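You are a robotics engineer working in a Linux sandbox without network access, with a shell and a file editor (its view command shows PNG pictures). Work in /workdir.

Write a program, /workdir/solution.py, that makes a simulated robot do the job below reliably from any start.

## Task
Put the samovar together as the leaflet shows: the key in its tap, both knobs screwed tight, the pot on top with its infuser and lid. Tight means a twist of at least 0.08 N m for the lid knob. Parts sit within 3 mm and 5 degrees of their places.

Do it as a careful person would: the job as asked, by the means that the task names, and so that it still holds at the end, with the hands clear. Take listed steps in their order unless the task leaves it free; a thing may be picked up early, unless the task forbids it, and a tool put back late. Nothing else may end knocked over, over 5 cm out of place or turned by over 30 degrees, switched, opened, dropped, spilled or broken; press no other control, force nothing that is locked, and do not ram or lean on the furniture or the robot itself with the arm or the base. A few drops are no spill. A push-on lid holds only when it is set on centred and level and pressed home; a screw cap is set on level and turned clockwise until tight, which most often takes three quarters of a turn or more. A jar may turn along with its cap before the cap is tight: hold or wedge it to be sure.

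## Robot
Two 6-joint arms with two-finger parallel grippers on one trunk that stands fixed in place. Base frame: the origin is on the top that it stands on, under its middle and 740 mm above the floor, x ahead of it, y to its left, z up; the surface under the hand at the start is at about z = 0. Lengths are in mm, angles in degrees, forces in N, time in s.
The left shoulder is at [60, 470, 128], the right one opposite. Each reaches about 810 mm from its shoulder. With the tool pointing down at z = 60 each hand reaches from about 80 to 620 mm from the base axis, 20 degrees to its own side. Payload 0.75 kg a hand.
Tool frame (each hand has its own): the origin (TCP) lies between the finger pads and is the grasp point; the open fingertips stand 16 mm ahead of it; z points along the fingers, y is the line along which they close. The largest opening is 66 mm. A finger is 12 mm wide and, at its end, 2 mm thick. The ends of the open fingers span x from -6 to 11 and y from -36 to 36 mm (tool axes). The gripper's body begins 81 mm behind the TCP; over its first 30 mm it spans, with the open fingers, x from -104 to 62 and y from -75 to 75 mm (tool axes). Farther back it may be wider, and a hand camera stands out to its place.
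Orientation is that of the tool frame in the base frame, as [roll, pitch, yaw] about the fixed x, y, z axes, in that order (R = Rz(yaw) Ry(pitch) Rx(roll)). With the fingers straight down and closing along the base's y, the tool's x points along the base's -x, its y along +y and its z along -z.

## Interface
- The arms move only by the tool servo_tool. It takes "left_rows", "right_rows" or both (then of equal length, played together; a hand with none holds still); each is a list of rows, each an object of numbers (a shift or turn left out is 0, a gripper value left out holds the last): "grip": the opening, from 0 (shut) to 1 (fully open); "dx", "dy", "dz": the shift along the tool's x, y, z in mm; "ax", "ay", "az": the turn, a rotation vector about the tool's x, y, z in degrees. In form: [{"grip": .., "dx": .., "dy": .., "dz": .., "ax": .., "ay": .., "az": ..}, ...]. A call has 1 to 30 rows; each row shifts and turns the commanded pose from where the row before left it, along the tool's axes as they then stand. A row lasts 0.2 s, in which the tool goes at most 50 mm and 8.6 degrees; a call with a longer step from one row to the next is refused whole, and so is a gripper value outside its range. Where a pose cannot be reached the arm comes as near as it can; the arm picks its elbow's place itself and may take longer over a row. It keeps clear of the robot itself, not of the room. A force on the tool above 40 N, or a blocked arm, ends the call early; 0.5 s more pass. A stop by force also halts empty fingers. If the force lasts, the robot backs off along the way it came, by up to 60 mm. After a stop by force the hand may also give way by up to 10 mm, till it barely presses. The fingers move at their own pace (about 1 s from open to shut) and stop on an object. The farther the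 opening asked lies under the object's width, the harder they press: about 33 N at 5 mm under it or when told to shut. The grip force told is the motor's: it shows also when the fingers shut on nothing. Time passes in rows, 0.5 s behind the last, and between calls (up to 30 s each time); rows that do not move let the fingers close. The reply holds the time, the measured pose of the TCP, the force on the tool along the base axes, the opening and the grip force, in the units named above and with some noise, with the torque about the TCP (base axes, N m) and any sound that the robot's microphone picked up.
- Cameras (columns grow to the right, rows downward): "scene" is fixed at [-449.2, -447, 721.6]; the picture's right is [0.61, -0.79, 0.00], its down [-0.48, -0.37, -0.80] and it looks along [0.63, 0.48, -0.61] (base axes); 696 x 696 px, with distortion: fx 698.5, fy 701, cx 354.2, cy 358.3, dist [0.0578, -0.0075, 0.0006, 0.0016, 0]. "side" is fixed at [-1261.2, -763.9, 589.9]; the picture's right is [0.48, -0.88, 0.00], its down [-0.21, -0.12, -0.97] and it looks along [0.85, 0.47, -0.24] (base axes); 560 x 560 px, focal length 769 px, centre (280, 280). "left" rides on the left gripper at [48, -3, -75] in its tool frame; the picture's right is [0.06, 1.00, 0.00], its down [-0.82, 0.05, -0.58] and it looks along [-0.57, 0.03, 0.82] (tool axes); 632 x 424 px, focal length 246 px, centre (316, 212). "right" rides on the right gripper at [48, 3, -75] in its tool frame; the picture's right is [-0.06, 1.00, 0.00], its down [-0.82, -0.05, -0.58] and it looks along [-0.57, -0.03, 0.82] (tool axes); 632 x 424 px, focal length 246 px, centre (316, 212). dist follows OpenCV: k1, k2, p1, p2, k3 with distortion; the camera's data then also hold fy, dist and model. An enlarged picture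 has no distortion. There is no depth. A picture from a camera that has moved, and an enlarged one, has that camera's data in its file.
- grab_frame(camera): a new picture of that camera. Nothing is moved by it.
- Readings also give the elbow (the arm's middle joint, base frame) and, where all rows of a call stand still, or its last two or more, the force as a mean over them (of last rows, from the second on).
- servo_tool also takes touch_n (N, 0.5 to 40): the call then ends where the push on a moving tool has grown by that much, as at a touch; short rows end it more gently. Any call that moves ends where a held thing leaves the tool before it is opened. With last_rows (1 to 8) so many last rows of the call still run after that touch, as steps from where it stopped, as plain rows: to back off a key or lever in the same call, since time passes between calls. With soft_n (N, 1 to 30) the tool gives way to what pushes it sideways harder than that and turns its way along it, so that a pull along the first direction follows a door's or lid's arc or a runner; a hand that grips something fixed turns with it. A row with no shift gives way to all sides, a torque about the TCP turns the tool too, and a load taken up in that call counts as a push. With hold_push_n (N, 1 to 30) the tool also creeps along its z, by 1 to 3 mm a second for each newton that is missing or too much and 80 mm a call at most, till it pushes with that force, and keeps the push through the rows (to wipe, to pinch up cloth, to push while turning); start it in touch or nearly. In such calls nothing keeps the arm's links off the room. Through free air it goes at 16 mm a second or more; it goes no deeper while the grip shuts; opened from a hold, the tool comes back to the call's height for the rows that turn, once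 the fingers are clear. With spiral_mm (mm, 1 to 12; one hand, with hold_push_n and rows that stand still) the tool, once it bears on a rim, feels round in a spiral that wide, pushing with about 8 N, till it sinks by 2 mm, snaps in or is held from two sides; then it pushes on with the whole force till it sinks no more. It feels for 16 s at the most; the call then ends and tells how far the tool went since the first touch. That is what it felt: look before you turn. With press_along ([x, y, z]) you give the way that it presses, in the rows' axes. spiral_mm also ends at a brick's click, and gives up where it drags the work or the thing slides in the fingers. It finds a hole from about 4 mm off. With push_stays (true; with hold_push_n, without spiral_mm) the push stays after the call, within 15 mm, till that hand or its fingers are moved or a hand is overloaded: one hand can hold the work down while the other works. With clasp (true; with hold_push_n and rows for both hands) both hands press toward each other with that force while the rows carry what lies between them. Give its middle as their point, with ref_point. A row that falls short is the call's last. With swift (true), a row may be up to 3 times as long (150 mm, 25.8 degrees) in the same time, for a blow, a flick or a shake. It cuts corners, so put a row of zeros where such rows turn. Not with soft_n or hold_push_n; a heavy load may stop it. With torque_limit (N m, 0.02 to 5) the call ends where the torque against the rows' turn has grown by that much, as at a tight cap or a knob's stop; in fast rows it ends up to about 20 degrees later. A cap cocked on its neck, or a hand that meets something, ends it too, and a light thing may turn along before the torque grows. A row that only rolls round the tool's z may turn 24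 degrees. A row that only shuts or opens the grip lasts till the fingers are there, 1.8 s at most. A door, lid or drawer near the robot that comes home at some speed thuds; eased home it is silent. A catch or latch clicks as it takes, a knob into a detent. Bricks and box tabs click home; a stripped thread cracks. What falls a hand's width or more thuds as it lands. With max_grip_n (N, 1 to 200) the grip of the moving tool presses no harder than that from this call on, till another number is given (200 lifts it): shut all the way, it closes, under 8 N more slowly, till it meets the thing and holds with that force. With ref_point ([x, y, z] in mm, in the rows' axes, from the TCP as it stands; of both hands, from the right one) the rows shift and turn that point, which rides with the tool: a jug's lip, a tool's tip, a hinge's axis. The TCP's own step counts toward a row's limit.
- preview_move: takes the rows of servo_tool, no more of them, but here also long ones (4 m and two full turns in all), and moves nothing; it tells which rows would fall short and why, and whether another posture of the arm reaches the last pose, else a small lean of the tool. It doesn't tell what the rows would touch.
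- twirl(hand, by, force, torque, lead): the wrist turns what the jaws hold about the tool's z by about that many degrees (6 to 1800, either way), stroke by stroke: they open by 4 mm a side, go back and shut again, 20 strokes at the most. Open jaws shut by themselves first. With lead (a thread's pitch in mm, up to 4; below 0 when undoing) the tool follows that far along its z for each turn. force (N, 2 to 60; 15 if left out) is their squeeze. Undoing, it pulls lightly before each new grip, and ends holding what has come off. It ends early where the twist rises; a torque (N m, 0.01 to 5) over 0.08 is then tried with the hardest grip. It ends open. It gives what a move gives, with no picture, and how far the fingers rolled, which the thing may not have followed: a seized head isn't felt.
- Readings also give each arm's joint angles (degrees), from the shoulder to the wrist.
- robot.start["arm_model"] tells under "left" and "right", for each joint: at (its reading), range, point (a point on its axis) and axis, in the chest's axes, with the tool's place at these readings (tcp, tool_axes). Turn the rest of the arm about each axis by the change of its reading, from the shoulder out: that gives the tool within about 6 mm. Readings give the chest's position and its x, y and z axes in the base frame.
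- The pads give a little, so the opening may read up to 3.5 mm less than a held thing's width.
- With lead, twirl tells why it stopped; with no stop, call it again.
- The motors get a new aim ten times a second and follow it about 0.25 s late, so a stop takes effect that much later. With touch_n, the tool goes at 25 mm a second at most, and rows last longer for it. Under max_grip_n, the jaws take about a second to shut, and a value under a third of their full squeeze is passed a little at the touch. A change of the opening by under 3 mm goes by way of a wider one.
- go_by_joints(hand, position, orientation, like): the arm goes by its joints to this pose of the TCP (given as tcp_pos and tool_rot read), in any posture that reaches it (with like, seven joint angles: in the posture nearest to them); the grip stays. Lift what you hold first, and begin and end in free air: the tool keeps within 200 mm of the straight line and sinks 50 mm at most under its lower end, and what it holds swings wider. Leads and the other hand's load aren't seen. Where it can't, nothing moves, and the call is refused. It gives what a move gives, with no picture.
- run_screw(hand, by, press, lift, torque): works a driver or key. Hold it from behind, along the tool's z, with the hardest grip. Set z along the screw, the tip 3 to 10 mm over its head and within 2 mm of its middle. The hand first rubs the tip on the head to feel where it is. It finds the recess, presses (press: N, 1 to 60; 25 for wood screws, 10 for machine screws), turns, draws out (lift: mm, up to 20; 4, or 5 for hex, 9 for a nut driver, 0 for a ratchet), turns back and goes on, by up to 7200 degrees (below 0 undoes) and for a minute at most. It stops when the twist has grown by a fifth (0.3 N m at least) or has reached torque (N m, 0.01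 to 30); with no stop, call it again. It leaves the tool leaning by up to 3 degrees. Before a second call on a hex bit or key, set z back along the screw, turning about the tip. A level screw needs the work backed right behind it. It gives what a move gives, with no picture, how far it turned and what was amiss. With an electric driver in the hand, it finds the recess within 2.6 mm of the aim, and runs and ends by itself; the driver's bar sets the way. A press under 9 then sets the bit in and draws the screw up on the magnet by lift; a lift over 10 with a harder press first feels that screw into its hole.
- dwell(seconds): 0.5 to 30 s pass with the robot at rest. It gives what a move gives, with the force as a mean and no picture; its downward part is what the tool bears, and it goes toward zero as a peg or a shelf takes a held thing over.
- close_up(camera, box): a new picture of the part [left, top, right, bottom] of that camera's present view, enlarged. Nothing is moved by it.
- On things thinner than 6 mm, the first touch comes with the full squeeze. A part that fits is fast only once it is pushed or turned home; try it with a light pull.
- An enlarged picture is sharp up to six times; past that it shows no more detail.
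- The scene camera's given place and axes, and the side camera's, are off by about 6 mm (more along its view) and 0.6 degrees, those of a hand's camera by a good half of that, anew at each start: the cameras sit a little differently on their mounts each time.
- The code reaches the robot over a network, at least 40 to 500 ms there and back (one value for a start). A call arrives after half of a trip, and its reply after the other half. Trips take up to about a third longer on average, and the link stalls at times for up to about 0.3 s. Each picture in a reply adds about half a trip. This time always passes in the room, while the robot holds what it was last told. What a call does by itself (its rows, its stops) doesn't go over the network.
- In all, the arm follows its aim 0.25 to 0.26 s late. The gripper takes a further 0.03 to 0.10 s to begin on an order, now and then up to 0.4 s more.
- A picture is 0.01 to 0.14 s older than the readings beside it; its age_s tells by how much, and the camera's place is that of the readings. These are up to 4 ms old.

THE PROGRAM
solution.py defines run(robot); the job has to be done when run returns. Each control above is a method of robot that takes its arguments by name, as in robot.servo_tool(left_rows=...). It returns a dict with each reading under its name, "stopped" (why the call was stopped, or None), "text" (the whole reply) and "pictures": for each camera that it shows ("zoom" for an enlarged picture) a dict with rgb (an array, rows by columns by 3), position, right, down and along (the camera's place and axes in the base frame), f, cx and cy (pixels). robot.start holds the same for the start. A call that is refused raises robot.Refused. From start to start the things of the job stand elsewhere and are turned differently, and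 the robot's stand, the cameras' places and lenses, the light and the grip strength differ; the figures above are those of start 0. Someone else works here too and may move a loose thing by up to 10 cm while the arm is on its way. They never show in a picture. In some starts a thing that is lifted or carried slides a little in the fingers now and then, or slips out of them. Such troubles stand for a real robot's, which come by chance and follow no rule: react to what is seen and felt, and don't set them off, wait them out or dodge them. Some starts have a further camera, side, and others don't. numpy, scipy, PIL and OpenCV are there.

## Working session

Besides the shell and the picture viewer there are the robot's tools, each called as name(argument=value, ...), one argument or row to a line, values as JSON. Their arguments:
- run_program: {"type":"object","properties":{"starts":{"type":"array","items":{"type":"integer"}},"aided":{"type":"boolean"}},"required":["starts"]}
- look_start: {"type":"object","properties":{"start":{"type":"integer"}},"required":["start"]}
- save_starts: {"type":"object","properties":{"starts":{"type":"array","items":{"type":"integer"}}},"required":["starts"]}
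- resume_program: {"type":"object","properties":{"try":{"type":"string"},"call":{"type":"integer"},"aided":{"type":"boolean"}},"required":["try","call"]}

Start 0 reads:
t: 0.0
left_tcp_pos: [312.3, 167.8, 280.3]
left_tool_rot: [179.5, -0.4, 179.9]
left_ft_force: [1.3, 0.1, 0.4]
left_wrist_torque: [-0.02, 0.03, 0.01]
left_finger_gap: 66.2
left_gripper_force: 0.1
left_joint angles: [50.1, 8.4, 0.0, 69.3, 0.0, 102.9, 50.0]
left_elbow: [126.2, 390.0, 416.7]
right_tcp_pos: [275.9, -90.0, 279.4]
right_tool_rot: [-179.4, -0.3, -180.0]
right_ft_force: [-0.1, -0.3, -0.4]
right_wrist_torque: [-0.02, 0.02, -0.02]
right_finger_gap: 66.2
right_gripper_force: 0.1
right_joint angles: [60.4, 18.5, 0.0, 54.9, 0.0, 107.2, 60.3]
right_elbow: [133.5, -337.6, 391.3]
chest position: [-0.0, -0.0, 127.9]
chest axes: [[1.0, 0.0, 0.0], [0.0, 1.0, 0.0], [0.0, 0.0, 1.0]]
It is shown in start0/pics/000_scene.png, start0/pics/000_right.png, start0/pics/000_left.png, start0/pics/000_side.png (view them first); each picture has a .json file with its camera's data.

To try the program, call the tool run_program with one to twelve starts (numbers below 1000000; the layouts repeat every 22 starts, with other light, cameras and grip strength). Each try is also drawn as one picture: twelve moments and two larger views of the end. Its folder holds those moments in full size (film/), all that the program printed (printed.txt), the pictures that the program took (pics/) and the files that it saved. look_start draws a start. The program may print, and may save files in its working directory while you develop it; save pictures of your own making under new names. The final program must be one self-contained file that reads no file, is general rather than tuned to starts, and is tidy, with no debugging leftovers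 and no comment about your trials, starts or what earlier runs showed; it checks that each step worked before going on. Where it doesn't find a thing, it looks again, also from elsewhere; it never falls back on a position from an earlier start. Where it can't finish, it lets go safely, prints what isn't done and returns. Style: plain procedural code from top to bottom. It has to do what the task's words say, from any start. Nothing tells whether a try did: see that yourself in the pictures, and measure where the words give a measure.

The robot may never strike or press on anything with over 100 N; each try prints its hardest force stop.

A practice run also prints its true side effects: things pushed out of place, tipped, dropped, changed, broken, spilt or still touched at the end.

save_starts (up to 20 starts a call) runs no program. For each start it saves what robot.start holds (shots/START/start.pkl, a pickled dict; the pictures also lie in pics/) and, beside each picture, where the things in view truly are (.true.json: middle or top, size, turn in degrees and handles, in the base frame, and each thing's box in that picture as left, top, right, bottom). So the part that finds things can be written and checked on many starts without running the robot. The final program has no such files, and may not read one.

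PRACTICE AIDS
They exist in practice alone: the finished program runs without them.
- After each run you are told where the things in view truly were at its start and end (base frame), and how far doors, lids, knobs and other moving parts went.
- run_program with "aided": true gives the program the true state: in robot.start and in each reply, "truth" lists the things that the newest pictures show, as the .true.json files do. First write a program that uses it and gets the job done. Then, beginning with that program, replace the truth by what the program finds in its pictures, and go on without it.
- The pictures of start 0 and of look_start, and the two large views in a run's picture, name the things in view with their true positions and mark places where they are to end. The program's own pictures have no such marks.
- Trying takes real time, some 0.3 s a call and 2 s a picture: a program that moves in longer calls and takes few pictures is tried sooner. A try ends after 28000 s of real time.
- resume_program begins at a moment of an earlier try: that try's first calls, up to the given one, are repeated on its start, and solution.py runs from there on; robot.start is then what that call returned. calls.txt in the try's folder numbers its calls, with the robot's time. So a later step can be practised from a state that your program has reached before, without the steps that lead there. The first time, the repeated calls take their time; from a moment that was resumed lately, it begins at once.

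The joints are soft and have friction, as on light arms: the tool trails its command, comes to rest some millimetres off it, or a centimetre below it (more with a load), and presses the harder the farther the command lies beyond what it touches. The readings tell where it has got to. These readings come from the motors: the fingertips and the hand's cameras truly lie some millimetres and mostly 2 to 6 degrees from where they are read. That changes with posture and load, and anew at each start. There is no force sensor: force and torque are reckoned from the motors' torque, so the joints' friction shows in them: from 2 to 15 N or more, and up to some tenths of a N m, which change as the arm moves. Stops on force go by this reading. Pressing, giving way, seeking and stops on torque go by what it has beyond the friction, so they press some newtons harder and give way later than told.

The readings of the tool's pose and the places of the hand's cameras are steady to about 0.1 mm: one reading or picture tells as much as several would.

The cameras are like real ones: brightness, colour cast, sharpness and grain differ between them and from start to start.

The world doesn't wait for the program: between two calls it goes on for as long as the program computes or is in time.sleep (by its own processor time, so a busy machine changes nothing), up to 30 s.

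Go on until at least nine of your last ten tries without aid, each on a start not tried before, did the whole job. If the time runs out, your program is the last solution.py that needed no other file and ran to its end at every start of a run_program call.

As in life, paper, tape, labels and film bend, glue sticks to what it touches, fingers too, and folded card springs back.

```bash
cd /workdir; ls -laR . | head -50; nproc; free -g; python3 -V
```

```text
.:
total 16
drwxr-xr-x  4 agent agent 4096 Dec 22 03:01 .
drwxr-xr-x 22 root  root  4096 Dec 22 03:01 ..
drwxr-xr-x  2 agent agent 4096 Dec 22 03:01 pics
drwxr-xr-x  3 agent agent 4096 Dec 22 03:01 start0

./pics:
total 8
drwxr-xr-x 2 agent agent 4096 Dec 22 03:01 .
drwxr-xr-x 4 agent agent 4096 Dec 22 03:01 ..

./start0:
total 12
drwxr-xr-x 3 agent agent 4096 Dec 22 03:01 .
drwxr-xr-x 4 agent agent 4096 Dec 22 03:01 ..
drwxr-xr-x 2 agent agent 4096 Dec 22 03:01 pics

./start0/pics:
total 1804
drwxr-xr-x 2 agent agent   4096 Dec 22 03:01 .
drwxr-xr-x 3 agent agent   4096 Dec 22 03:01 ..
-rw-r--r-- 1 agent agent    191 Jan  1  1970 000_left.json
-rw-r--r-- 1 agent agent 360834 Jan  1  1970 000_left.png
-rw-r--r-- 1 agent agent    193 Jan  1  1970 000_right.json
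-rw-r--r-- 1 agent agent 311121 Jan  1  1970 000_right.png
-rw-r--r-- 1 agent agent    274 Jan  1  1970 000_scene.json
-rw-r--r-- 1 agent agent 694406 Jan  1  1970 000_scene.png
-rw-r--r-- 1 agent agent    198 Jan  1  1970 000_side.json
-rw-r--r-- 1 agent agent 446777 Jan  1  1970 000_side.png
2
               total        used        free      shared  buff/cache   available
Mem:               3           0           3           0           0           3
Swap:              0           0           0
Python 3.13.15
```

View /workdir/start0/pics/000_scene.png

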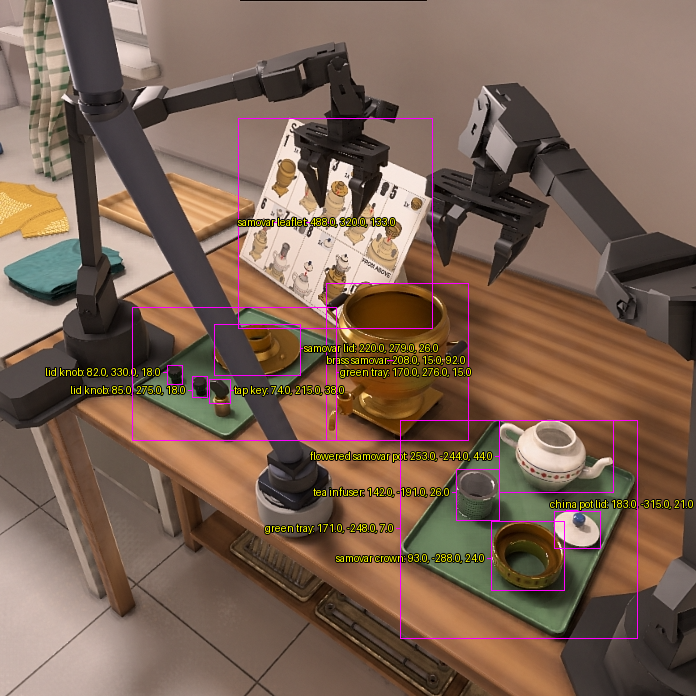

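View /workdir/start0/pics/000_right.png

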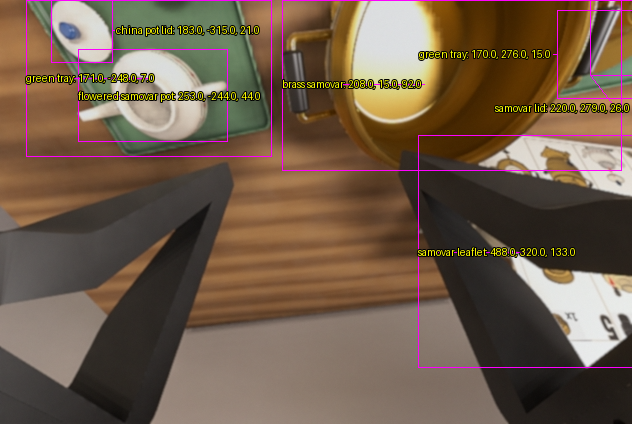

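View /workdir/start0/pics/000_left.png

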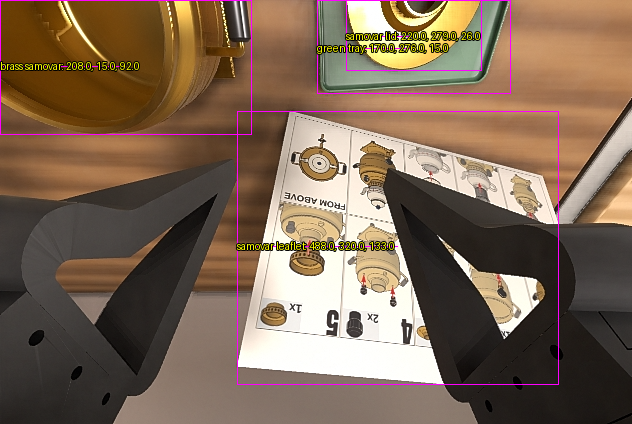

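View /workdir/start0/pics/000_side.png

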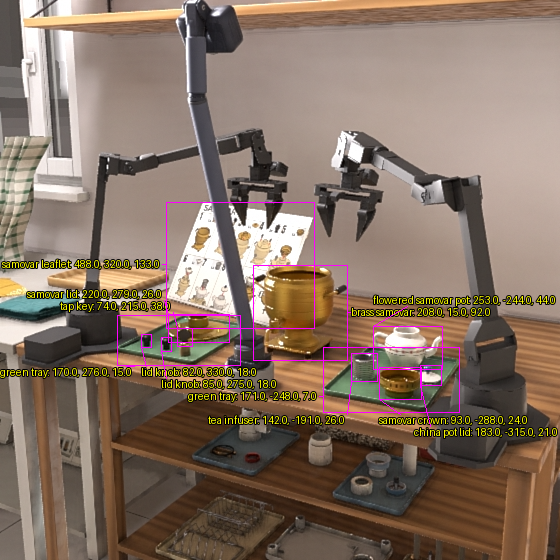

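save_starts(
  starts=[0,1,2,3,4,5,6,7,8,9,10,11,12,13,14,15,16,17,18,19],
)

```text
shots/0: start.pkl, pics/000_scene.true.json, pics/000_right.true.json, pics/000_left.true.json, pics/000_side.true.json
shots/1: start.pkl, pics/000_scene.true.json, pics/000_right.true.json, pics/000_left.true.json, pics/000_side.true.json
shots/2: start.pkl, pics/000_scene.true.json, pics/000_right.true.json, pics/000_left.true.json, pics/000_side.true.json
shots/3: start.pkl, pics/000_scene.true.json, pics/000_right.true.json, pics/000_left.true.json, pics/000_side.true.json
shots/4: start.pkl, pics/000_scene.true.json, pics/000_right.true.json, pics/000_left.true.json, pics/000_side.true.json
shots/5: start.pkl, pics/000_scene.true.json, pics/000_right.true.json, pics/000_left.true.json, pics/000_side.true.json
shots/6: start.pkl, pics/000_scene.true.json, pics/000_right.true.json, pics/000_left.true.json, pics/000_side.true.json
shots/7: start.pkl, pics/000_scene.true.json, pics/000_right.true.json, pics/000_left.true.json, pics/000_side.true.json
shots/8: start.pkl, pics/000_scene.true.json, pics/000_right.true.json, pics/000_left.true.json, pics/000_side.true.json
shots/9: start.pkl, pics/000_scene.true.json, pics/000_right.true.json, pics/000_left.true.json, pics/000_side.true.json
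shots/10: start.pkl, pics/000_scene.true.json, pics/000_right.true.json, pics/000_left.true.json, pics/000_side.true.json
shots/11: start.pkl, pics/000_scene.true.json, pics/000_right.true.json, pics/000_left.true.json, pics/000_side.true.json
shots/12: start.pkl, pics/000_scene.true.json, pics/000_right.true.json, pics/000_left.true.json, pics/000_side.true.json
shots/13: start.pkl, pics/000_scene.true.json, pics/000_right.true.json, pics/000_left.true.json, pics/000_side.true.json
shots/14: start.pkl, pics/000_scene.true.json, pics/000_right.true.json, pics/000_left.true.json, pics/000_side.true.json
shots/15: start.pkl, pics/000_scene.true.json, pics/000_right.true.json, pics/000_left.true.json, pics/000_side.true.json
shots/16: start.pkl, pics/000_scene.true.json, pics/000_right.true.json, pics/000_left.true.json, pics/000_side.true.json
shots/17: start.pkl, pics/000_scene.true.json, pics/000_right.true.json, pics/000_left.true.json, pics/000_side.true.json
shots/18: start.pkl, pics/000_scene.true.json, pics/000_right.true.json, pics/000_left.true.json, pics/000_side.true.json
shots/19: start.pkl, pics/000_scene.true.json, pics/000_right.true.json, pics/000_left.true.json, pics/000_side.true.json
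```

```bash
cd /workdir; for f in start0/pics/*.json; do echo $f; cat $f; echo; done; pip list 2>/dev/null
```

```text
start0/pics/000_left.json
{"position": [264.4, 164.7, 354.7], "right": [-0.0587, 0.9983, 0.0074], "down": [0.82, 0.044, 0.5708], "along": [0.5694, 0.0396, -0.821], "f": 245.7, "cx": 316.0, "cy": 212.0, "age_s": 0.134}
start0/pics/000_right.json
{"position": [229.1, -86.2, 354.4], "right": [0.059, 0.9982, -0.0111], "down": [0.819, -0.0421, 0.5723], "along": [0.5708, -0.0428, -0.82], "f": 245.7, "cx": 316.0, "cy": 212.0, "age_s": 0.129}
start0/pics/000_scene.json
{"position": [-449.2, -447.0, 721.6], "right": [0.608, -0.7939, 0.0], "down": [-0.4809, -0.3683, -0.7957], "along": [0.6317, 0.4838, -0.6057], "f": 698.5, "cx": 354.2, "cy": 358.3, "fy": 701.0, "dist": [0.0578, -0.0075, 0.0006, 0.0016, 0], "model": "radial", "age_s": 0.111}
start0/pics/000_side.json
{"position": [-1261.2, -763.9, 589.9], "right": [0.4829, -0.8757, 0.0], "down": [-0.2116, -0.1167, -0.9704], "along": [0.8498, 0.4686, -0.2416], "f": 769.3, "cx": 280.0, "cy": 280.0, "age_s": 0.121}
```

```bash
cd /workdir; ls shots/0 shots/0/pics; cat shots/0/pics/000_scene.true.json; echo; python3 -c "
import pickle
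d=pickle.load(open('shots/0/start.pkl','rb'))
for k,v in d.items():
    if k=='pictures':
        for c,p in v.items(): print(c,{a:(b.shape if hasattr(b,'shape') and a=='rgb' else b) for a,b in p.items()})
    else: print(k,':',v)
"; python3 -c "
import numpy, scipy, cv2, PIL; print(numpy.__version__, scipy.__version__, cv2.__version__, PIL.__version__)
import importlib
for m in ['matplotlib','torch','sklearn','skimage','numba','mujoco']:
    try: importlib.import_module(m); print(m,'yes')
    except Exception as e: print(m,'no')
"; which gcc g++ cc
```

```text
shots/0:
pics
start.pkl

shots/0/pics:
000_left.json
000_left.png
000_left.true.json
000_right.json
000_right.png
000_right.true.json
000_scene.json
000_scene.png
000_scene.true.json
000_side.json
000_side.png
000_side.true.json
{"time_s": 0.0, "things": [{"name": "brass samovar", "centre": [208.0, 15.0, 92.0], "size": [223.0, 231.0, 183.0], "yaw": -90.0, "tilt": 0, "foot_top_z": [0.0, 183.0], "box": [326, 283, 468, 440]}, {"name": "tap key", "centre": [74.0, 215.0, 38.0], "size": [34.0, 20.0, 59.0], "yaw": -86.0, "tilt": 0, "foot_top_z": [8.0, 67.0], "box": [209, 379, 230, 403]}, {"name": "samovar lid", "centre": [220.0, 279.0, 26.0], "size": [146.0, 146.0, 43.0], "yaw": -86.0, "tilt": 0, "foot_top_z": [4.0, 47.0], "box": [214, 324, 300, 375]}, {"name": "samovar crown", "centre": [93.0, -288.0, 24.0], "size": [81.0, 81.0, 40.0], "yaw": -86.0, "tilt": 0, "foot_top_z": [4.0, 44.0], "box": [491, 521, 564, 590]}, {"name": "flowered samovar pot", "centre": [253.0, -244.0, 44.0], "size": [154.0, 89.0, 80.0], "yaw": -86.0, "tilt": 0, "foot_top_z": [4.0, 84.0], "box": [499, 420, 613, 492]}, {"name": "tea infuser", "centre": [142.0, -191.0, 26.0], "size": [54.0, 54.0, 44.0], "yaw": -86.0, "tilt": 0, "foot_top_z": [4.0, 49.0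], "box": [456, 469, 499, 520]}, {"name": "china pot lid", "centre": [183.0, -315.0, 21.0], "size": [55.0, 55.0, 33.0], "yaw": -86.0, "tilt": 0, "foot_top_z": [4.0, 37.0], "box": [554, 511, 600, 548]}, {"name": "lid knob", "centre": [82.0, 330.0, 18.0], "size": [22.0, 22.0, 28.0], "yaw": -86.0, "tilt": 0, "foot_top_z": [4.0, 32.0], "box": [167, 365, 182, 384]}, {"name": "lid knob", "centre": [85.0, 275.0, 18.0], "size": [22.0, 22.0, 28.0], "yaw": -86.0, "tilt": 0, "foot_top_z": [4.0, 32.0], "box": [192, 376, 207, 397]}, {"name": "samovar leaflet", "centre": [488.0, 320.0, 133.0], "size": [420.0, 193.0, 265.0], "yaw": -104.0, "tilt": 0, "foot_top_z": [0.0, 265.0], "box": [238, 118, 432, 328]}, {"name": "green tray", "centre": [170.0, 276.0, 15.0], "size": [210.0, 290.0, 30.0], "yaw": -86.0, "tilt": 0, "foot_top_z": [0.0, 30.0], "box": [132, 307, 336, 440]}, {"name": "green tray", "centre": [171.0, -248.0, 7.0], "size": [210.0, 290.0, 13.0], "yaw": -86.0, "tilt": 0, "foot_top_z": [0.0, 13.0], "box": [400, 420, 637, 638]}]}
stopped : None
text : t: 0.0
left_tcp_pos: [312.3, 167.8, 280.3]
left_tool_rot: [179.5, -0.4, 179.9]
left_ft_force: [1.3, 0.1, 0.4]
left_wrist_torque: [-0.02, 0.03, 0.01]
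left_finger_gap: 66.2
left_gripper_force: 0.1
left_joint angles: [50.1, 8.4, 0.0, 69.3, 0.0, 102.9, 50.0]
left_elbow: [126.2, 390.0, 416.7]
right_tcp_pos: [275.9, -90.0, 279.4]
right_tool_rot: [-179.4, -0.3, -180.0]
right_ft_force: [-0.1, -0.3, -0.4]
right_wrist_torque: [-0.02, 0.02, -0.02]
right_finger_gap: 66.2
right_gripper_force: 0.1
right_joint angles: [60.4, 18.5, 0.0, 54.9, 0.0, 107.2, 60.3]
right_elbow: [133.5, -337.6, 391.3]
chest position: [-0.0, -0.0, 127.9]
chest axes: [[1.0, 0.0, 0.0], [0.0, 1.0, 0.0], [0.0, 0.0, 1.0]]
t : 0.0
left_tcp_pos : [312.3, 167.8, 280.3]
left_tool_rot : [179.5, -0.4, 179.9]
left_ft_force : [1.3, 0.1, 0.4]
left_wrist_torque : [-0.02, 0.03, 0.01]
left_finger_gap : 66.2
left_gripper_force : 0.1
left_joint angles : [50.1, 8.4, 0.0, 69.3, 0.0, 102.9, 50.0]
left_elbow : [126.2, 390.0, 416.7]
right_tcp_pos : [275.9, -90.0, 279.4]
right_tool_rot : [-179.4, -0.3, -180.0]
right_ft_force : [-0.1, -0.3, -0.4]
right_wrist_torque : [-0.02, 0.02, -0.02]
right_finger_gap : 66.2
right_gripper_force : 0.1
right_joint angles : [60.4, 18.5, 0.0, 54.9, 0.0, 107.2, 60.3]
right_elbow : [133.5, -337.6, 391.3]
chest position : [-0.0, -0.0, 127.9]
chest axes : [[1.0, 0.0, 0.0], [0.0, 1.0, 0.0], [0.0, 0.0, 1.0]]
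scene {'position': array([-449.2, -447. ,  721.6]), 'right': array([ 0.608 , -0.7939,  0.    ]), 'down': array([-0.4809, -0.3683, -0.7957]), 'along': array([ 0.6317,  0.4838, -0.6057]), 'f': 698.5, 'cx': 354.2, 'cy': 358.3, 'fy': 701.0, 'dist': array([ 0.0578, -0.0075,  0.0006,  0.0016,  0.    ]), 'model': 'radial', 'age_s': 0.111, 'rgb': (696, 696, 3)}
right {'position': array([229.1, -86.2, 354.4]), 'right': array([ 0.059 ,  0.9982, -0.0111]), 'down': array([ 0.819 , -0.0421,  0.5723]), 'along': array([ 0.5708, -0.0428, -0.82  ]), 'f': 245.7, 'cx': 316.0, 'cy': 212.0, 'age_s': 0.129, 'rgb': (424, 632, 3)}
left {'position': array([264.4, 164.7, 354.7]), 'right': array([-0.0587,  0.9983,  0.0074]), 'down': array([0.82  , 0.044 , 0.5708]), 'along': array([ 0.5694,  0.0396, -0.821 ]), 'f': 245.7, 'cx': 316.0, 'cy': 212.0, 'age_s': 0.134, 'rgb': (424, 632, 3)}
side {'position': array([-1261.2,  -763.9,   589.9]), 'right': array([ 0.4829, -0.8757,  0.    ]), 'down': array([-0.2116, -0.1167, -0.9704]), 'along': array([ 0.8498,  0.4686, -0.2416]), 'f': 769.3, 'cx': 280.0, 'cy': 280.0, 'age_s': 0.121, 'rgb': (560, 560, 3)}
arm_model : {'left': {'at': [50.14, 8.4, 0.0, 69.34, 0.01, 102.89, 50.01], 'range': [[-175.0, 175.0], [-104.0, 70.0], [0.0, 0.0], [2.0, 178.0], [-175.0, 175.0], [-105.0, 126.0], [-175.0, 175.0]], 'point': [[60.0, 470.0, -48.0], [60.0, 470.0, 0.0], [60.0, 470.0, 0.0], [125.9, 391.1, 288.1], [251.1, 241.1, 330.6], [313.8, 166.1, 351.8], [313.0, 167.0, 247.1]], 'axis': [[0.0, 0.0, -1.0], [0.7676, 0.6409, 0.0], [0.0, 0.0, 0.0], [0.7676, 0.6409, 0.0], [-0.6263, 0.7501, -0.2123], [0.7676, 0.6409, -0.0002], [0.0073, -0.0083, 0.9999]], 'slides': [False, False, False, False, False, False, False], 'tcp': [312.4, 167.8, 152.1], 'tool_axes': [[-1.0, 0.0014, 0.0065], [0.0014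, 1.0, 0.0083], [-0.0065, 0.0083, -0.9999]]}, 'right': {'at': [60.41, 18.49, 0.0, 54.94, 0.0, 107.21, 60.35], 'range': [[-175.0, 175.0], [-104.0, 70.0], [0.0, 0.0], [2.0, 178.0], [-175.0, 175.0], [-105.0, 126.0], [-175.0, 175.0]], 'point': [[60.0, -470.0, -48.0], [60.0, -470.0, 0.0], [60.0, -470.0, 0.0], [134.9, -338.2, 265.7], [229.5, -171.5, 322.7], [276.8, -88.1, 351.2], [276.3, -89.1, 246.5]], 'axis': [[0.0, 0.0, 1.0], [-0.8696, 0.4937, 0.0], [0.0, 0.0, 0.0], [-0.8696, 0.4937, 0.0], [0.4732, 0.8335, 0.2851], [-0.8696, 0.4937, 0.0], [-0.0055, -0.0097, -0.9999]], 'slides': [False, False, False, False, False, False, False], 'tcp': [275.8, -90.0, 151.5], 'tool_axes': [[-1.0, -0.0003, 0.0047], [-0.0004, 1.0, -0.0097], [-0.0047, -0.0097, -0.9999]]}}
2.3.5 1.16.1 4.12.0 12.3.0
matplotlib no
torch no
sklearn no
skimage no
numba no
mujoco yeswhich: no gcc in (/usr/local/sbin:/usr/local/bin:/usr/sbin:/usr/bin:/sbin:/bin)
which: no g++ in (/usr/local/sbin:/usr/local/bin:/usr/sbin:/usr/bin:/sbin:/bin)
which: no cc in (/usr/local/sbin:/usr/local/bin:/usr/sbin:/usr/bin:/sbin:/bin)
```

save_starts(
  starts=[20,21,22,23,24,25,26,27,28,29,30,31,32,33,34,35,36,37,38,39],
)

```text
shots/20: start.pkl, pics/000_scene.true.json, pics/000_right.true.json, pics/000_left.true.json, pics/000_side.true.json
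shots/21: start.pkl, pics/000_scene.true.json, pics/000_right.true.json, pics/000_left.true.json, pics/000_side.true.json
shots/22: start.pkl, pics/000_scene.true.json, pics/000_right.true.json, pics/000_left.true.json, pics/000_side.true.json
shots/23: start.pkl, pics/000_scene.true.json, pics/000_right.true.json, pics/000_left.true.json, pics/000_side.true.json
shots/24: start.pkl, pics/000_scene.true.json, pics/000_right.true.json, pics/000_left.true.json, pics/000_side.true.json
shots/25: start.pkl, pics/000_scene.true.json, pics/000_right.true.json, pics/000_left.true.json, pics/000_side.true.json
shots/26: start.pkl, pics/000_scene.true.json, pics/000_right.true.json, pics/000_left.true.json, pics/000_side.true.json
shots/27: start.pkl, pics/000_scene.true.json, pics/000_right.true.json, pics/000_left.true.json, pics/000_side.true.json
shots/28: start.pkl, pics/000_scene.true.json, pics/000_right.true.json, pics/000_left.true.json, pics/000_side.true.json
shots/29: start.pkl, pics/000_scene.true.json, pics/000_right.true.json, pics/000_left.true.json, pics/000_side.true.json
shots/30: start.pkl, pics/000_scene.true.json, pics/000_right.true.json, pics/000_left.true.json, pics/000_side.true.json
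shots/31: start.pkl, pics/000_scene.true.json, pics/000_right.true.json, pics/000_left.true.json, pics/000_side.true.json
shots/32: start.pkl, pics/000_scene.true.json, pics/000_right.true.json, pics/000_left.true.json, pics/000_side.true.json
shots/33: start.pkl, pics/000_scene.true.json, pics/000_right.true.json, pics/000_left.true.json, pics/000_side.true.json
shots/34: start.pkl, pics/000_scene.true.json, pics/000_right.true.json, pics/000_left.true.json, pics/000_side.true.json
shots/35: start.pkl, pics/000_scene.true.json, pics/000_right.true.json, pics/000_left.true.json, pics/000_side.true.json
shots/36: start.pkl, pics/000_scene.true.json, pics/000_right.true.json, pics/000_left.true.json, pics/000_side.true.json
shots/37: start.pkl, pics/000_scene.true.json, pics/000_right.true.json, pics/000_left.true.json, pics/000_side.true.json
shots/38: start.pkl, pics/000_scene.true.json, pics/000_right.true.json, pics/000_left.true.json, pics/000_side.true.json
shots/39: start.pkl, pics/000_scene.true.json, pics/000_right.true.json, pics/000_left.true.json, pics/000_side.true.json
```

```bash
cd /workdir; mkdir -p v; cat > tools_m.py <<'E'
import numpy as np, cv2, json, pickle, glob, os
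from PIL import Image
def montage(ims, cols, out, size=None):
    ims=[np.array(Image.open(i).convert('RGB')) if isinstance(i,str) else i for i in ims]
    if size: ims=[cv2.resize(i,size,interpolation=cv2.INTER_AREA if i.shape[1]>size[0] else cv2.INTER_CUBIC) for i in ims]
    h=max(i.shape[0] for i in ims); w=max(i.shape[1] for i in ims)
    rows=(len(ims)+cols-1)//cols
    M=np.zeros((rows*h,cols*w,3),np.uint8)
    for k,i in enumerate(ims):
        M[k//cols*h:k//cols*h+i.shape[0],k%cols*w:k%cols*w+i.shape[1]]=i
    Image.fromarray(M).save(out)
E
python3 -c "
from tools_m import *
montage([f'shots/{i}/pics/000_scene.png' for i in range(12)],4,'v/m1.png',(480,480))
montage([f'shots/{i}/pics/000_scene.png' for i in range(12,20)],4,'v/m2.png',(480,480))
for i in range(20):
    d=json.load(open(f'shots/{i}/pics/000_scene.true.json'))
    s=pickle.load(open(f'shots/{i}/start.pkl','rb'))
    print(i, s['left_tcp_pos'], s['right_tcp_pos'], s['pictures']['scene']['position'], list(s['pictures']))
    for t in d['things']: print('   ',t['name'],t['centre'],t['size'],t['yaw'], {k:v for k,v in t.items() if k not in ('name','centre','size','yaw','tilt','foot_top_z','box')} or '')
" | head -120
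```

```text
0 [312.3, 167.8, 280.3] [275.9, -90.0, 279.4] [-449.2 -447.   721.6] ['scene', 'right', 'left', 'side']
    brass samovar [208.0, 15.0, 92.0] [223.0, 231.0, 183.0] -90.0 
    tap key [74.0, 215.0, 38.0] [34.0, 20.0, 59.0] -86.0 
    samovar lid [220.0, 279.0, 26.0] [146.0, 146.0, 43.0] -86.0 
    samovar crown [93.0, -288.0, 24.0] [81.0, 81.0, 40.0] -86.0 
    flowered samovar pot [253.0, -244.0, 44.0] [154.0, 89.0, 80.0] -86.0 
    tea infuser [142.0, -191.0, 26.0] [54.0, 54.0, 44.0] -86.0 
    china pot lid [183.0, -315.0, 21.0] [55.0, 55.0, 33.0] -86.0 
    lid knob [82.0, 330.0, 18.0] [22.0, 22.0, 28.0] -86.0 
    lid knob [85.0, 275.0, 18.0] [22.0, 22.0, 28.0] -86.0 
    samovar leaflet [488.0, 320.0, 133.0] [420.0, 193.0, 265.0] -104.0 
    green tray [170.0, 276.0, 15.0] [210.0, 290.0, 30.0] -86.0 
    green tray [171.0, -248.0, 7.0] [210.0, 290.0, 13.0] -86.0 
1 [320.7, 151.0, 280.0] [328.1, -134.2, 279.2] [-134.1  492.4  976.7] ['scene', 'right', 'left', 'side']
    brass samovar [216.0, -2.0, 92.0] [223.0, 231.0, 183.0] -90.0 
    tap key [52.0, 229.0, 38.0] [34.0, 20.0, 59.0] -102.0 
    samovar lid [210.0, 250.0, 26.0] [146.0, 146.0, 43.0] -102.0 
    samovar crown [112.0, -308.0, 24.0] [81.0, 81.0, 40.0] -85.0 
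    flowered samovar pot [270.0, -259.0, 44.0] [154.0, 89.0, 80.0] -85.0 
    tea infuser [158.0, -210.0, 26.0] [54.0, 54.0, 44.0] -85.0 
    china pot lid [203.0, -332.0, 21.0] [55.0, 55.0, 33.0] -85.0 
    lid knob [91.0, 338.0, 18.0] [22.0, 22.0, 28.0] -102.0 
    lid knob [80.0, 284.0, 18.0] [22.0, 22.0, 28.0] -102.0 
    samovar leaflet [498.0, 278.0, 133.0] [420.0, 193.0, 265.0] -95.0 
    green tray [188.0, -265.0, 7.0] [210.0, 290.0, 13.0] -85.0 
    green tray [162.0, 261.0, 15.0] [210.0, 290.0, 30.0] -102.0 
2 [323.1, 146.9, 279.7] [272.1, -100.1, 279.4] [-330.9  863.2 1076.4] ['scene', 'right', 'left', 'side']
    brass samovar [200.0, 29.0, 92.0] [223.0, 231.0, 183.0] -91.0 
    tap key [26.0, 221.0, 38.0] [34.0, 20.0, 59.0] -87.0 
    samovar lid [173.0, 284.0, 26.0] [146.0, 146.0, 43.0] -87.0 
    samovar crown [70.0, -275.0, 24.0] [81.0, 81.0, 40.0] -85.0 
    flowered samovar pot [228.0, -229.0, 44.0] [154.0, 89.0, 80.0] -85.0 
    tea infuser [117.0, -178.0, 26.0] [54.0, 54.0, 44.0] -85.0 
    china pot lid [160.0, -301.0, 21.0] [55.0, 55.0, 33.0] -85.0 
    lid knob [35.0, 337.0, 18.0] [22.0, 22.0, 28.0] -87.0 
    lid knob [38.0, 282.0, 18.0] [22.0, 22.0, 28.0] -87.0 
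    samovar leaflet [495.0, 285.0, 133.0] [420.0, 193.0, 265.0] -88.0 
    green tray [147.0, -234.0, 7.0] [210.0, 290.0, 13.0] -85.0 
    green tray [123.0, 281.0, 15.0] [210.0, 290.0, 30.0] -87.0 
3 [305.9, 178.4, 303.9] [272.2, -99.7, 279.7] [-461.5 -802.2  949.1] ['scene', 'right', 'left', 'side']
    brass samovar [199.0, 10.0, 92.0] [223.0, 231.0, 183.0] -84.0 
    tap key [45.0, 218.0, 38.0] [34.0, 20.0, 59.0] -82.0 
    samovar lid [186.0, 294.0, 26.0] [146.0, 146.0, 43.0] -82.0 
    samovar crown [92.0, -278.0, 24.0] [81.0, 81.0, 40.0] -89.0 
    flowered samovar pot [253.0, -241.0, 44.0] [154.0, 89.0, 80.0] -89.0 
    tea infuser [145.0, -184.0, 26.0] [54.0, 54.0, 44.0] -89.0 
    china pot lid [180.0, -309.0, 21.0] [55.0, 55.0, 33.0] -89.0 
    lid knob [44.0, 334.0, 18.0] [22.0, 22.0, 28.0] -82.0 
    lid knob [52.0, 280.0, 18.0] [22.0, 22.0, 28.0] -82.0 
    samovar leaflet [475.0, 322.0, 133.0] [420.0, 193.0, 265.0] -98.0 
    green tray [171.0, -242.0, 7.0] [210.0, 290.0, 13.0] -89.0 
    green tray [136.0, 287.0, 15.0] [210.0, 290.0, 30.0] -82.0 
4 [313.6, 164.9, 280.4] [396.7, -469.5, 276.0] [ -216.1 -1041.    948.6] ['scene', 'right', 'left', 'side']
    brass samovar [205.0, 24.0, 92.0] [223.0, 231.0, 183.0] -91.0 
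    tap key [37.0, 233.0, 38.0] [34.0, 20.0, 59.0] -87.0 
    samovar lid [183.0, 297.0, 26.0] [146.0, 146.0, 43.0] -87.0 
    samovar crown [94.0, -283.0, 24.0] [81.0, 81.0, 40.0] -89.0 
    flowered samovar pot [255.0, -246.0, 44.0] [154.0, 89.0, 80.0] -89.0 
    tea infuser [147.0, -189.0, 26.0] [54.0, 54.0, 44.0] -89.0 
    china pot lid [183.0, -314.0, 21.0] [55.0, 55.0, 33.0] -89.0 
    lid knob [45.0, 348.0, 18.0] [22.0, 22.0, 28.0] -87.0 
    lid knob [48.0, 293.0, 18.0] [22.0, 22.0, 28.0] -87.0 
    samovar leaflet [467.0, 244.0, 133.0] [420.0, 193.0, 265.0] -81.0 
    green tray [133.0, 294.0, 15.0] [210.0, 290.0, 30.0] -87.0 
    green tray [173.0, -246.0, 7.0] [210.0, 290.0, 13.0] -89.0 
5 [277.5, 85.7, 279.6] [316.6, -159.6, 279.7] [-211.7  571.3  964.9] ['scene', 'right', 'left', 'side']
    brass samovar [202.0, 2.0, 92.0] [223.0, 231.0, 183.0] -88.0 
    tap key [34.0, 212.0, 38.0] [34.0, 20.0, 59.0] -92.0 
    samovar lid [186.0, 262.0, 26.0] [146.0, 146.0, 43.0] -92.0 
    samovar crown [75.0, -297.0, 24.0] [81.0, 81.0, 40.0] -90.0 
    flowered samovar pot [237.0, -264.0, 44.0] [154.0, 89.0, 80.0] -90.0 
    tea infuser [131.0, -204.0, 26.0] [54.0, 54.0, 44.0] -90.0 
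    china pot lid [163.0, -331.0, 21.0] [55.0, 55.0, 33.0] -90.0 
    lid knob [52.0, 327.0, 18.0] [22.0, 22.0, 28.0] -92.0 
    lid knob [51.0, 272.0, 18.0] [22.0, 22.0, 28.0] -92.0 
    green tray [155.0, -262.0, 7.0] [210.0, 290.0, 13.0] -90.0 
    green tray [136.0, 264.0, 15.0] [210.0, 290.0, 30.0] -92.0 
    samovar leaflet [491.0, 345.0, 133.0] [420.0, 193.0, 265.0] -94.0 
6 [275.0, 92.1, 279.7] [396.7, -469.6, 274.6] [-167.4  605.8  961.6] ['scene', 'right', 'left', 'side']
    brass samovar [228.0, -4.0, 92.0] [223.0, 231.0, 183.0] -86.0 
    tap key [58.0, 245.0, 38.0] [34.0, 20.0, 59.0] -93.0 
    samovar lid [210.0, 293.0, 26.0] [146.0, 146.0, 43.0] -93.0 
    samovar crown [84.0, -299.0, 24.0] [81.0, 81.0, 40.0] -89.0 
    flowered samovar pot [245.0, -262.0, 44.0] [154.0, 89.0, 80.0] -89.0 
    tea infuser [137.0, -205.0, 26.0] [54.0, 54.0, 44.0] -89.0 
    china pot lid [172.0, -330.0, 21.0] [55.0, 55.0, 33.0] -89.0 
    lid knob [78.0, 359.0, 18.0] [22.0, 22.0, 28.0] -93.0 
    lid knob [76.0, 304.0, 18.0] [22.0, 22.0, 28.0] -93.0 
    green tray [160.0, 295.0, 15.0] [210.0, 290.0, 30.0] -93.0 
    samovar leaflet [504.0, 339.0, 133.0] [420.0, 193.0, 265.0] -89.0 
    green tray [163.0, -262.0, 7.0] [210.0, 290.0, 13.0] -89.0 
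7 [325.2, 141.9, 279.9] [321.3, -149.8, 279.8] [-542.1  917.5 1456.9] ['scene', 'right', 'left', 'side']
    brass samovar [210.0, 9.0, 92.0] [223.0, 231.0, 183.0] -90.0 
    tap key [34.0, 204.0, 38.0] [34.0, 20.0, 59.0] -81.0 
    samovar lid [174.0, 281.0, 26.0] [146.0, 146.0, 43.0] -81.0 
    samovar crown [78.0, -270.0, 24.0] [81.0, 81.0, 40.0] -94.0 
    flowered samovar pot [242.0, -248.0, 44.0] [154.0, 89.0, 80.0] -94.0 
    tea infuser [139.0, -181.0, 26.0] [54.0, 54.0, 44.0] -94.0 
    china pot lid [164.0, -309.0, 21.0] [55.0, 55.0, 33.0] -94.0 
    lid knob [32.0, 320.0, 18.0] [22.0, 22.0, 28.0] -81.0 
    lid knob [40.0, 266.0, 18.0] [22.0, 22.0, 28.0] -81.0 
    samovar leaflet [504.0, 319.0, 133.0] [420.0, 193.0, 265.0] -78.0 
    green tray [160.0, -241.0, 7.0] [210.0, 290.0, 13.0] -94.0 
    green tray [125.0, 274.0, 15.0] [210.0, 290.0, 30.0] -81.0 
8 [323.2, 146.3, 279.4] [329.7, -130.1, 279.4] [-379.4  885.4  962. ] ['scene', 'right', 'left', 'side']
    brass samovar [201.0, 11.0, 92.0] [223.0, 231.0, 183.0] -93.0 
    tap key [54.0, 208.0, 38.0] [34.0, 20.0, 59.0] -93.0 
    samovar lid [206.0, 255.0, 26.0] [146.0, 146.0, 43.0] -93.0 
    samovar crown [70.0, -274.0, 24.0] [81.0, 81.0, 40.0] -96.0 
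    flowered samovar pot [234.0, -258.0, 44.0] [154.0, 89.0, 80.0] -96.0 
    tea infuser [134.0, -188.0, 26.0] [54.0, 54.0, 44.0] -96.0 
    china pot lid [154.0, -316.0, 21.0] [55.0, 55.0, 33.0] -96.0 
    lid knob [75.0, 322.0, 18.0] [22.0, 22.0, 28.0] -93.0 
    lid knob [72.0, 267.0, 18.0] [22.0, 22.0, 28.0] -93.0 
    samovar leaflet [520.0, 302.0, 133.0] [420.0, 193.0, 265.0] -72.0 
    green tray [156.0, 257.0, 15.0] [210.0, 290.0, 30.0] -93.0 
    green tray [153.0, -248.0, 7.0] [210.0, 290.0, 13.0] -96.0 
9 [261.7, 126.4, 306.9] [328.9, -131.4, 279.2] [-362.9  705.2 1234.8] ['scene', 'right', 'left', 'side']
    brass samovar [216.0, -11.0, 92.0] [223.0, 231.0, 183.0] -91.0 
    tap key [53.0, 210.0, 38.0] [34.0, 20.0, 59.0] -81.0 Traceback (most recent call last):
  File "<string>", line 9, in <module>
    for t in d['things']: print('   ',t['name'],t['centre'],t['size'],t['yaw'], {k:v for k,v in t.items() if k not in ('name','centre','size','yaw','tilt','foot_top_z','box')} or '')
                          ~~~~~^^^^^^^^^^^^^^^^^^^^^^^^^^^^^^^^^^^^^^^^^^^^^^^^^^^^^^^^^^^^^^^^^^^^^^^^^^^^^^^^^^^^^^^^^^^^^^^^^^^^^^^^^^^^^^^^^^^^^^^^^^^^^^^^^^^^^^^^^^^^^^^^^^^^^^^
BrokenPipeError: [Errno 32] Broken pipe
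```

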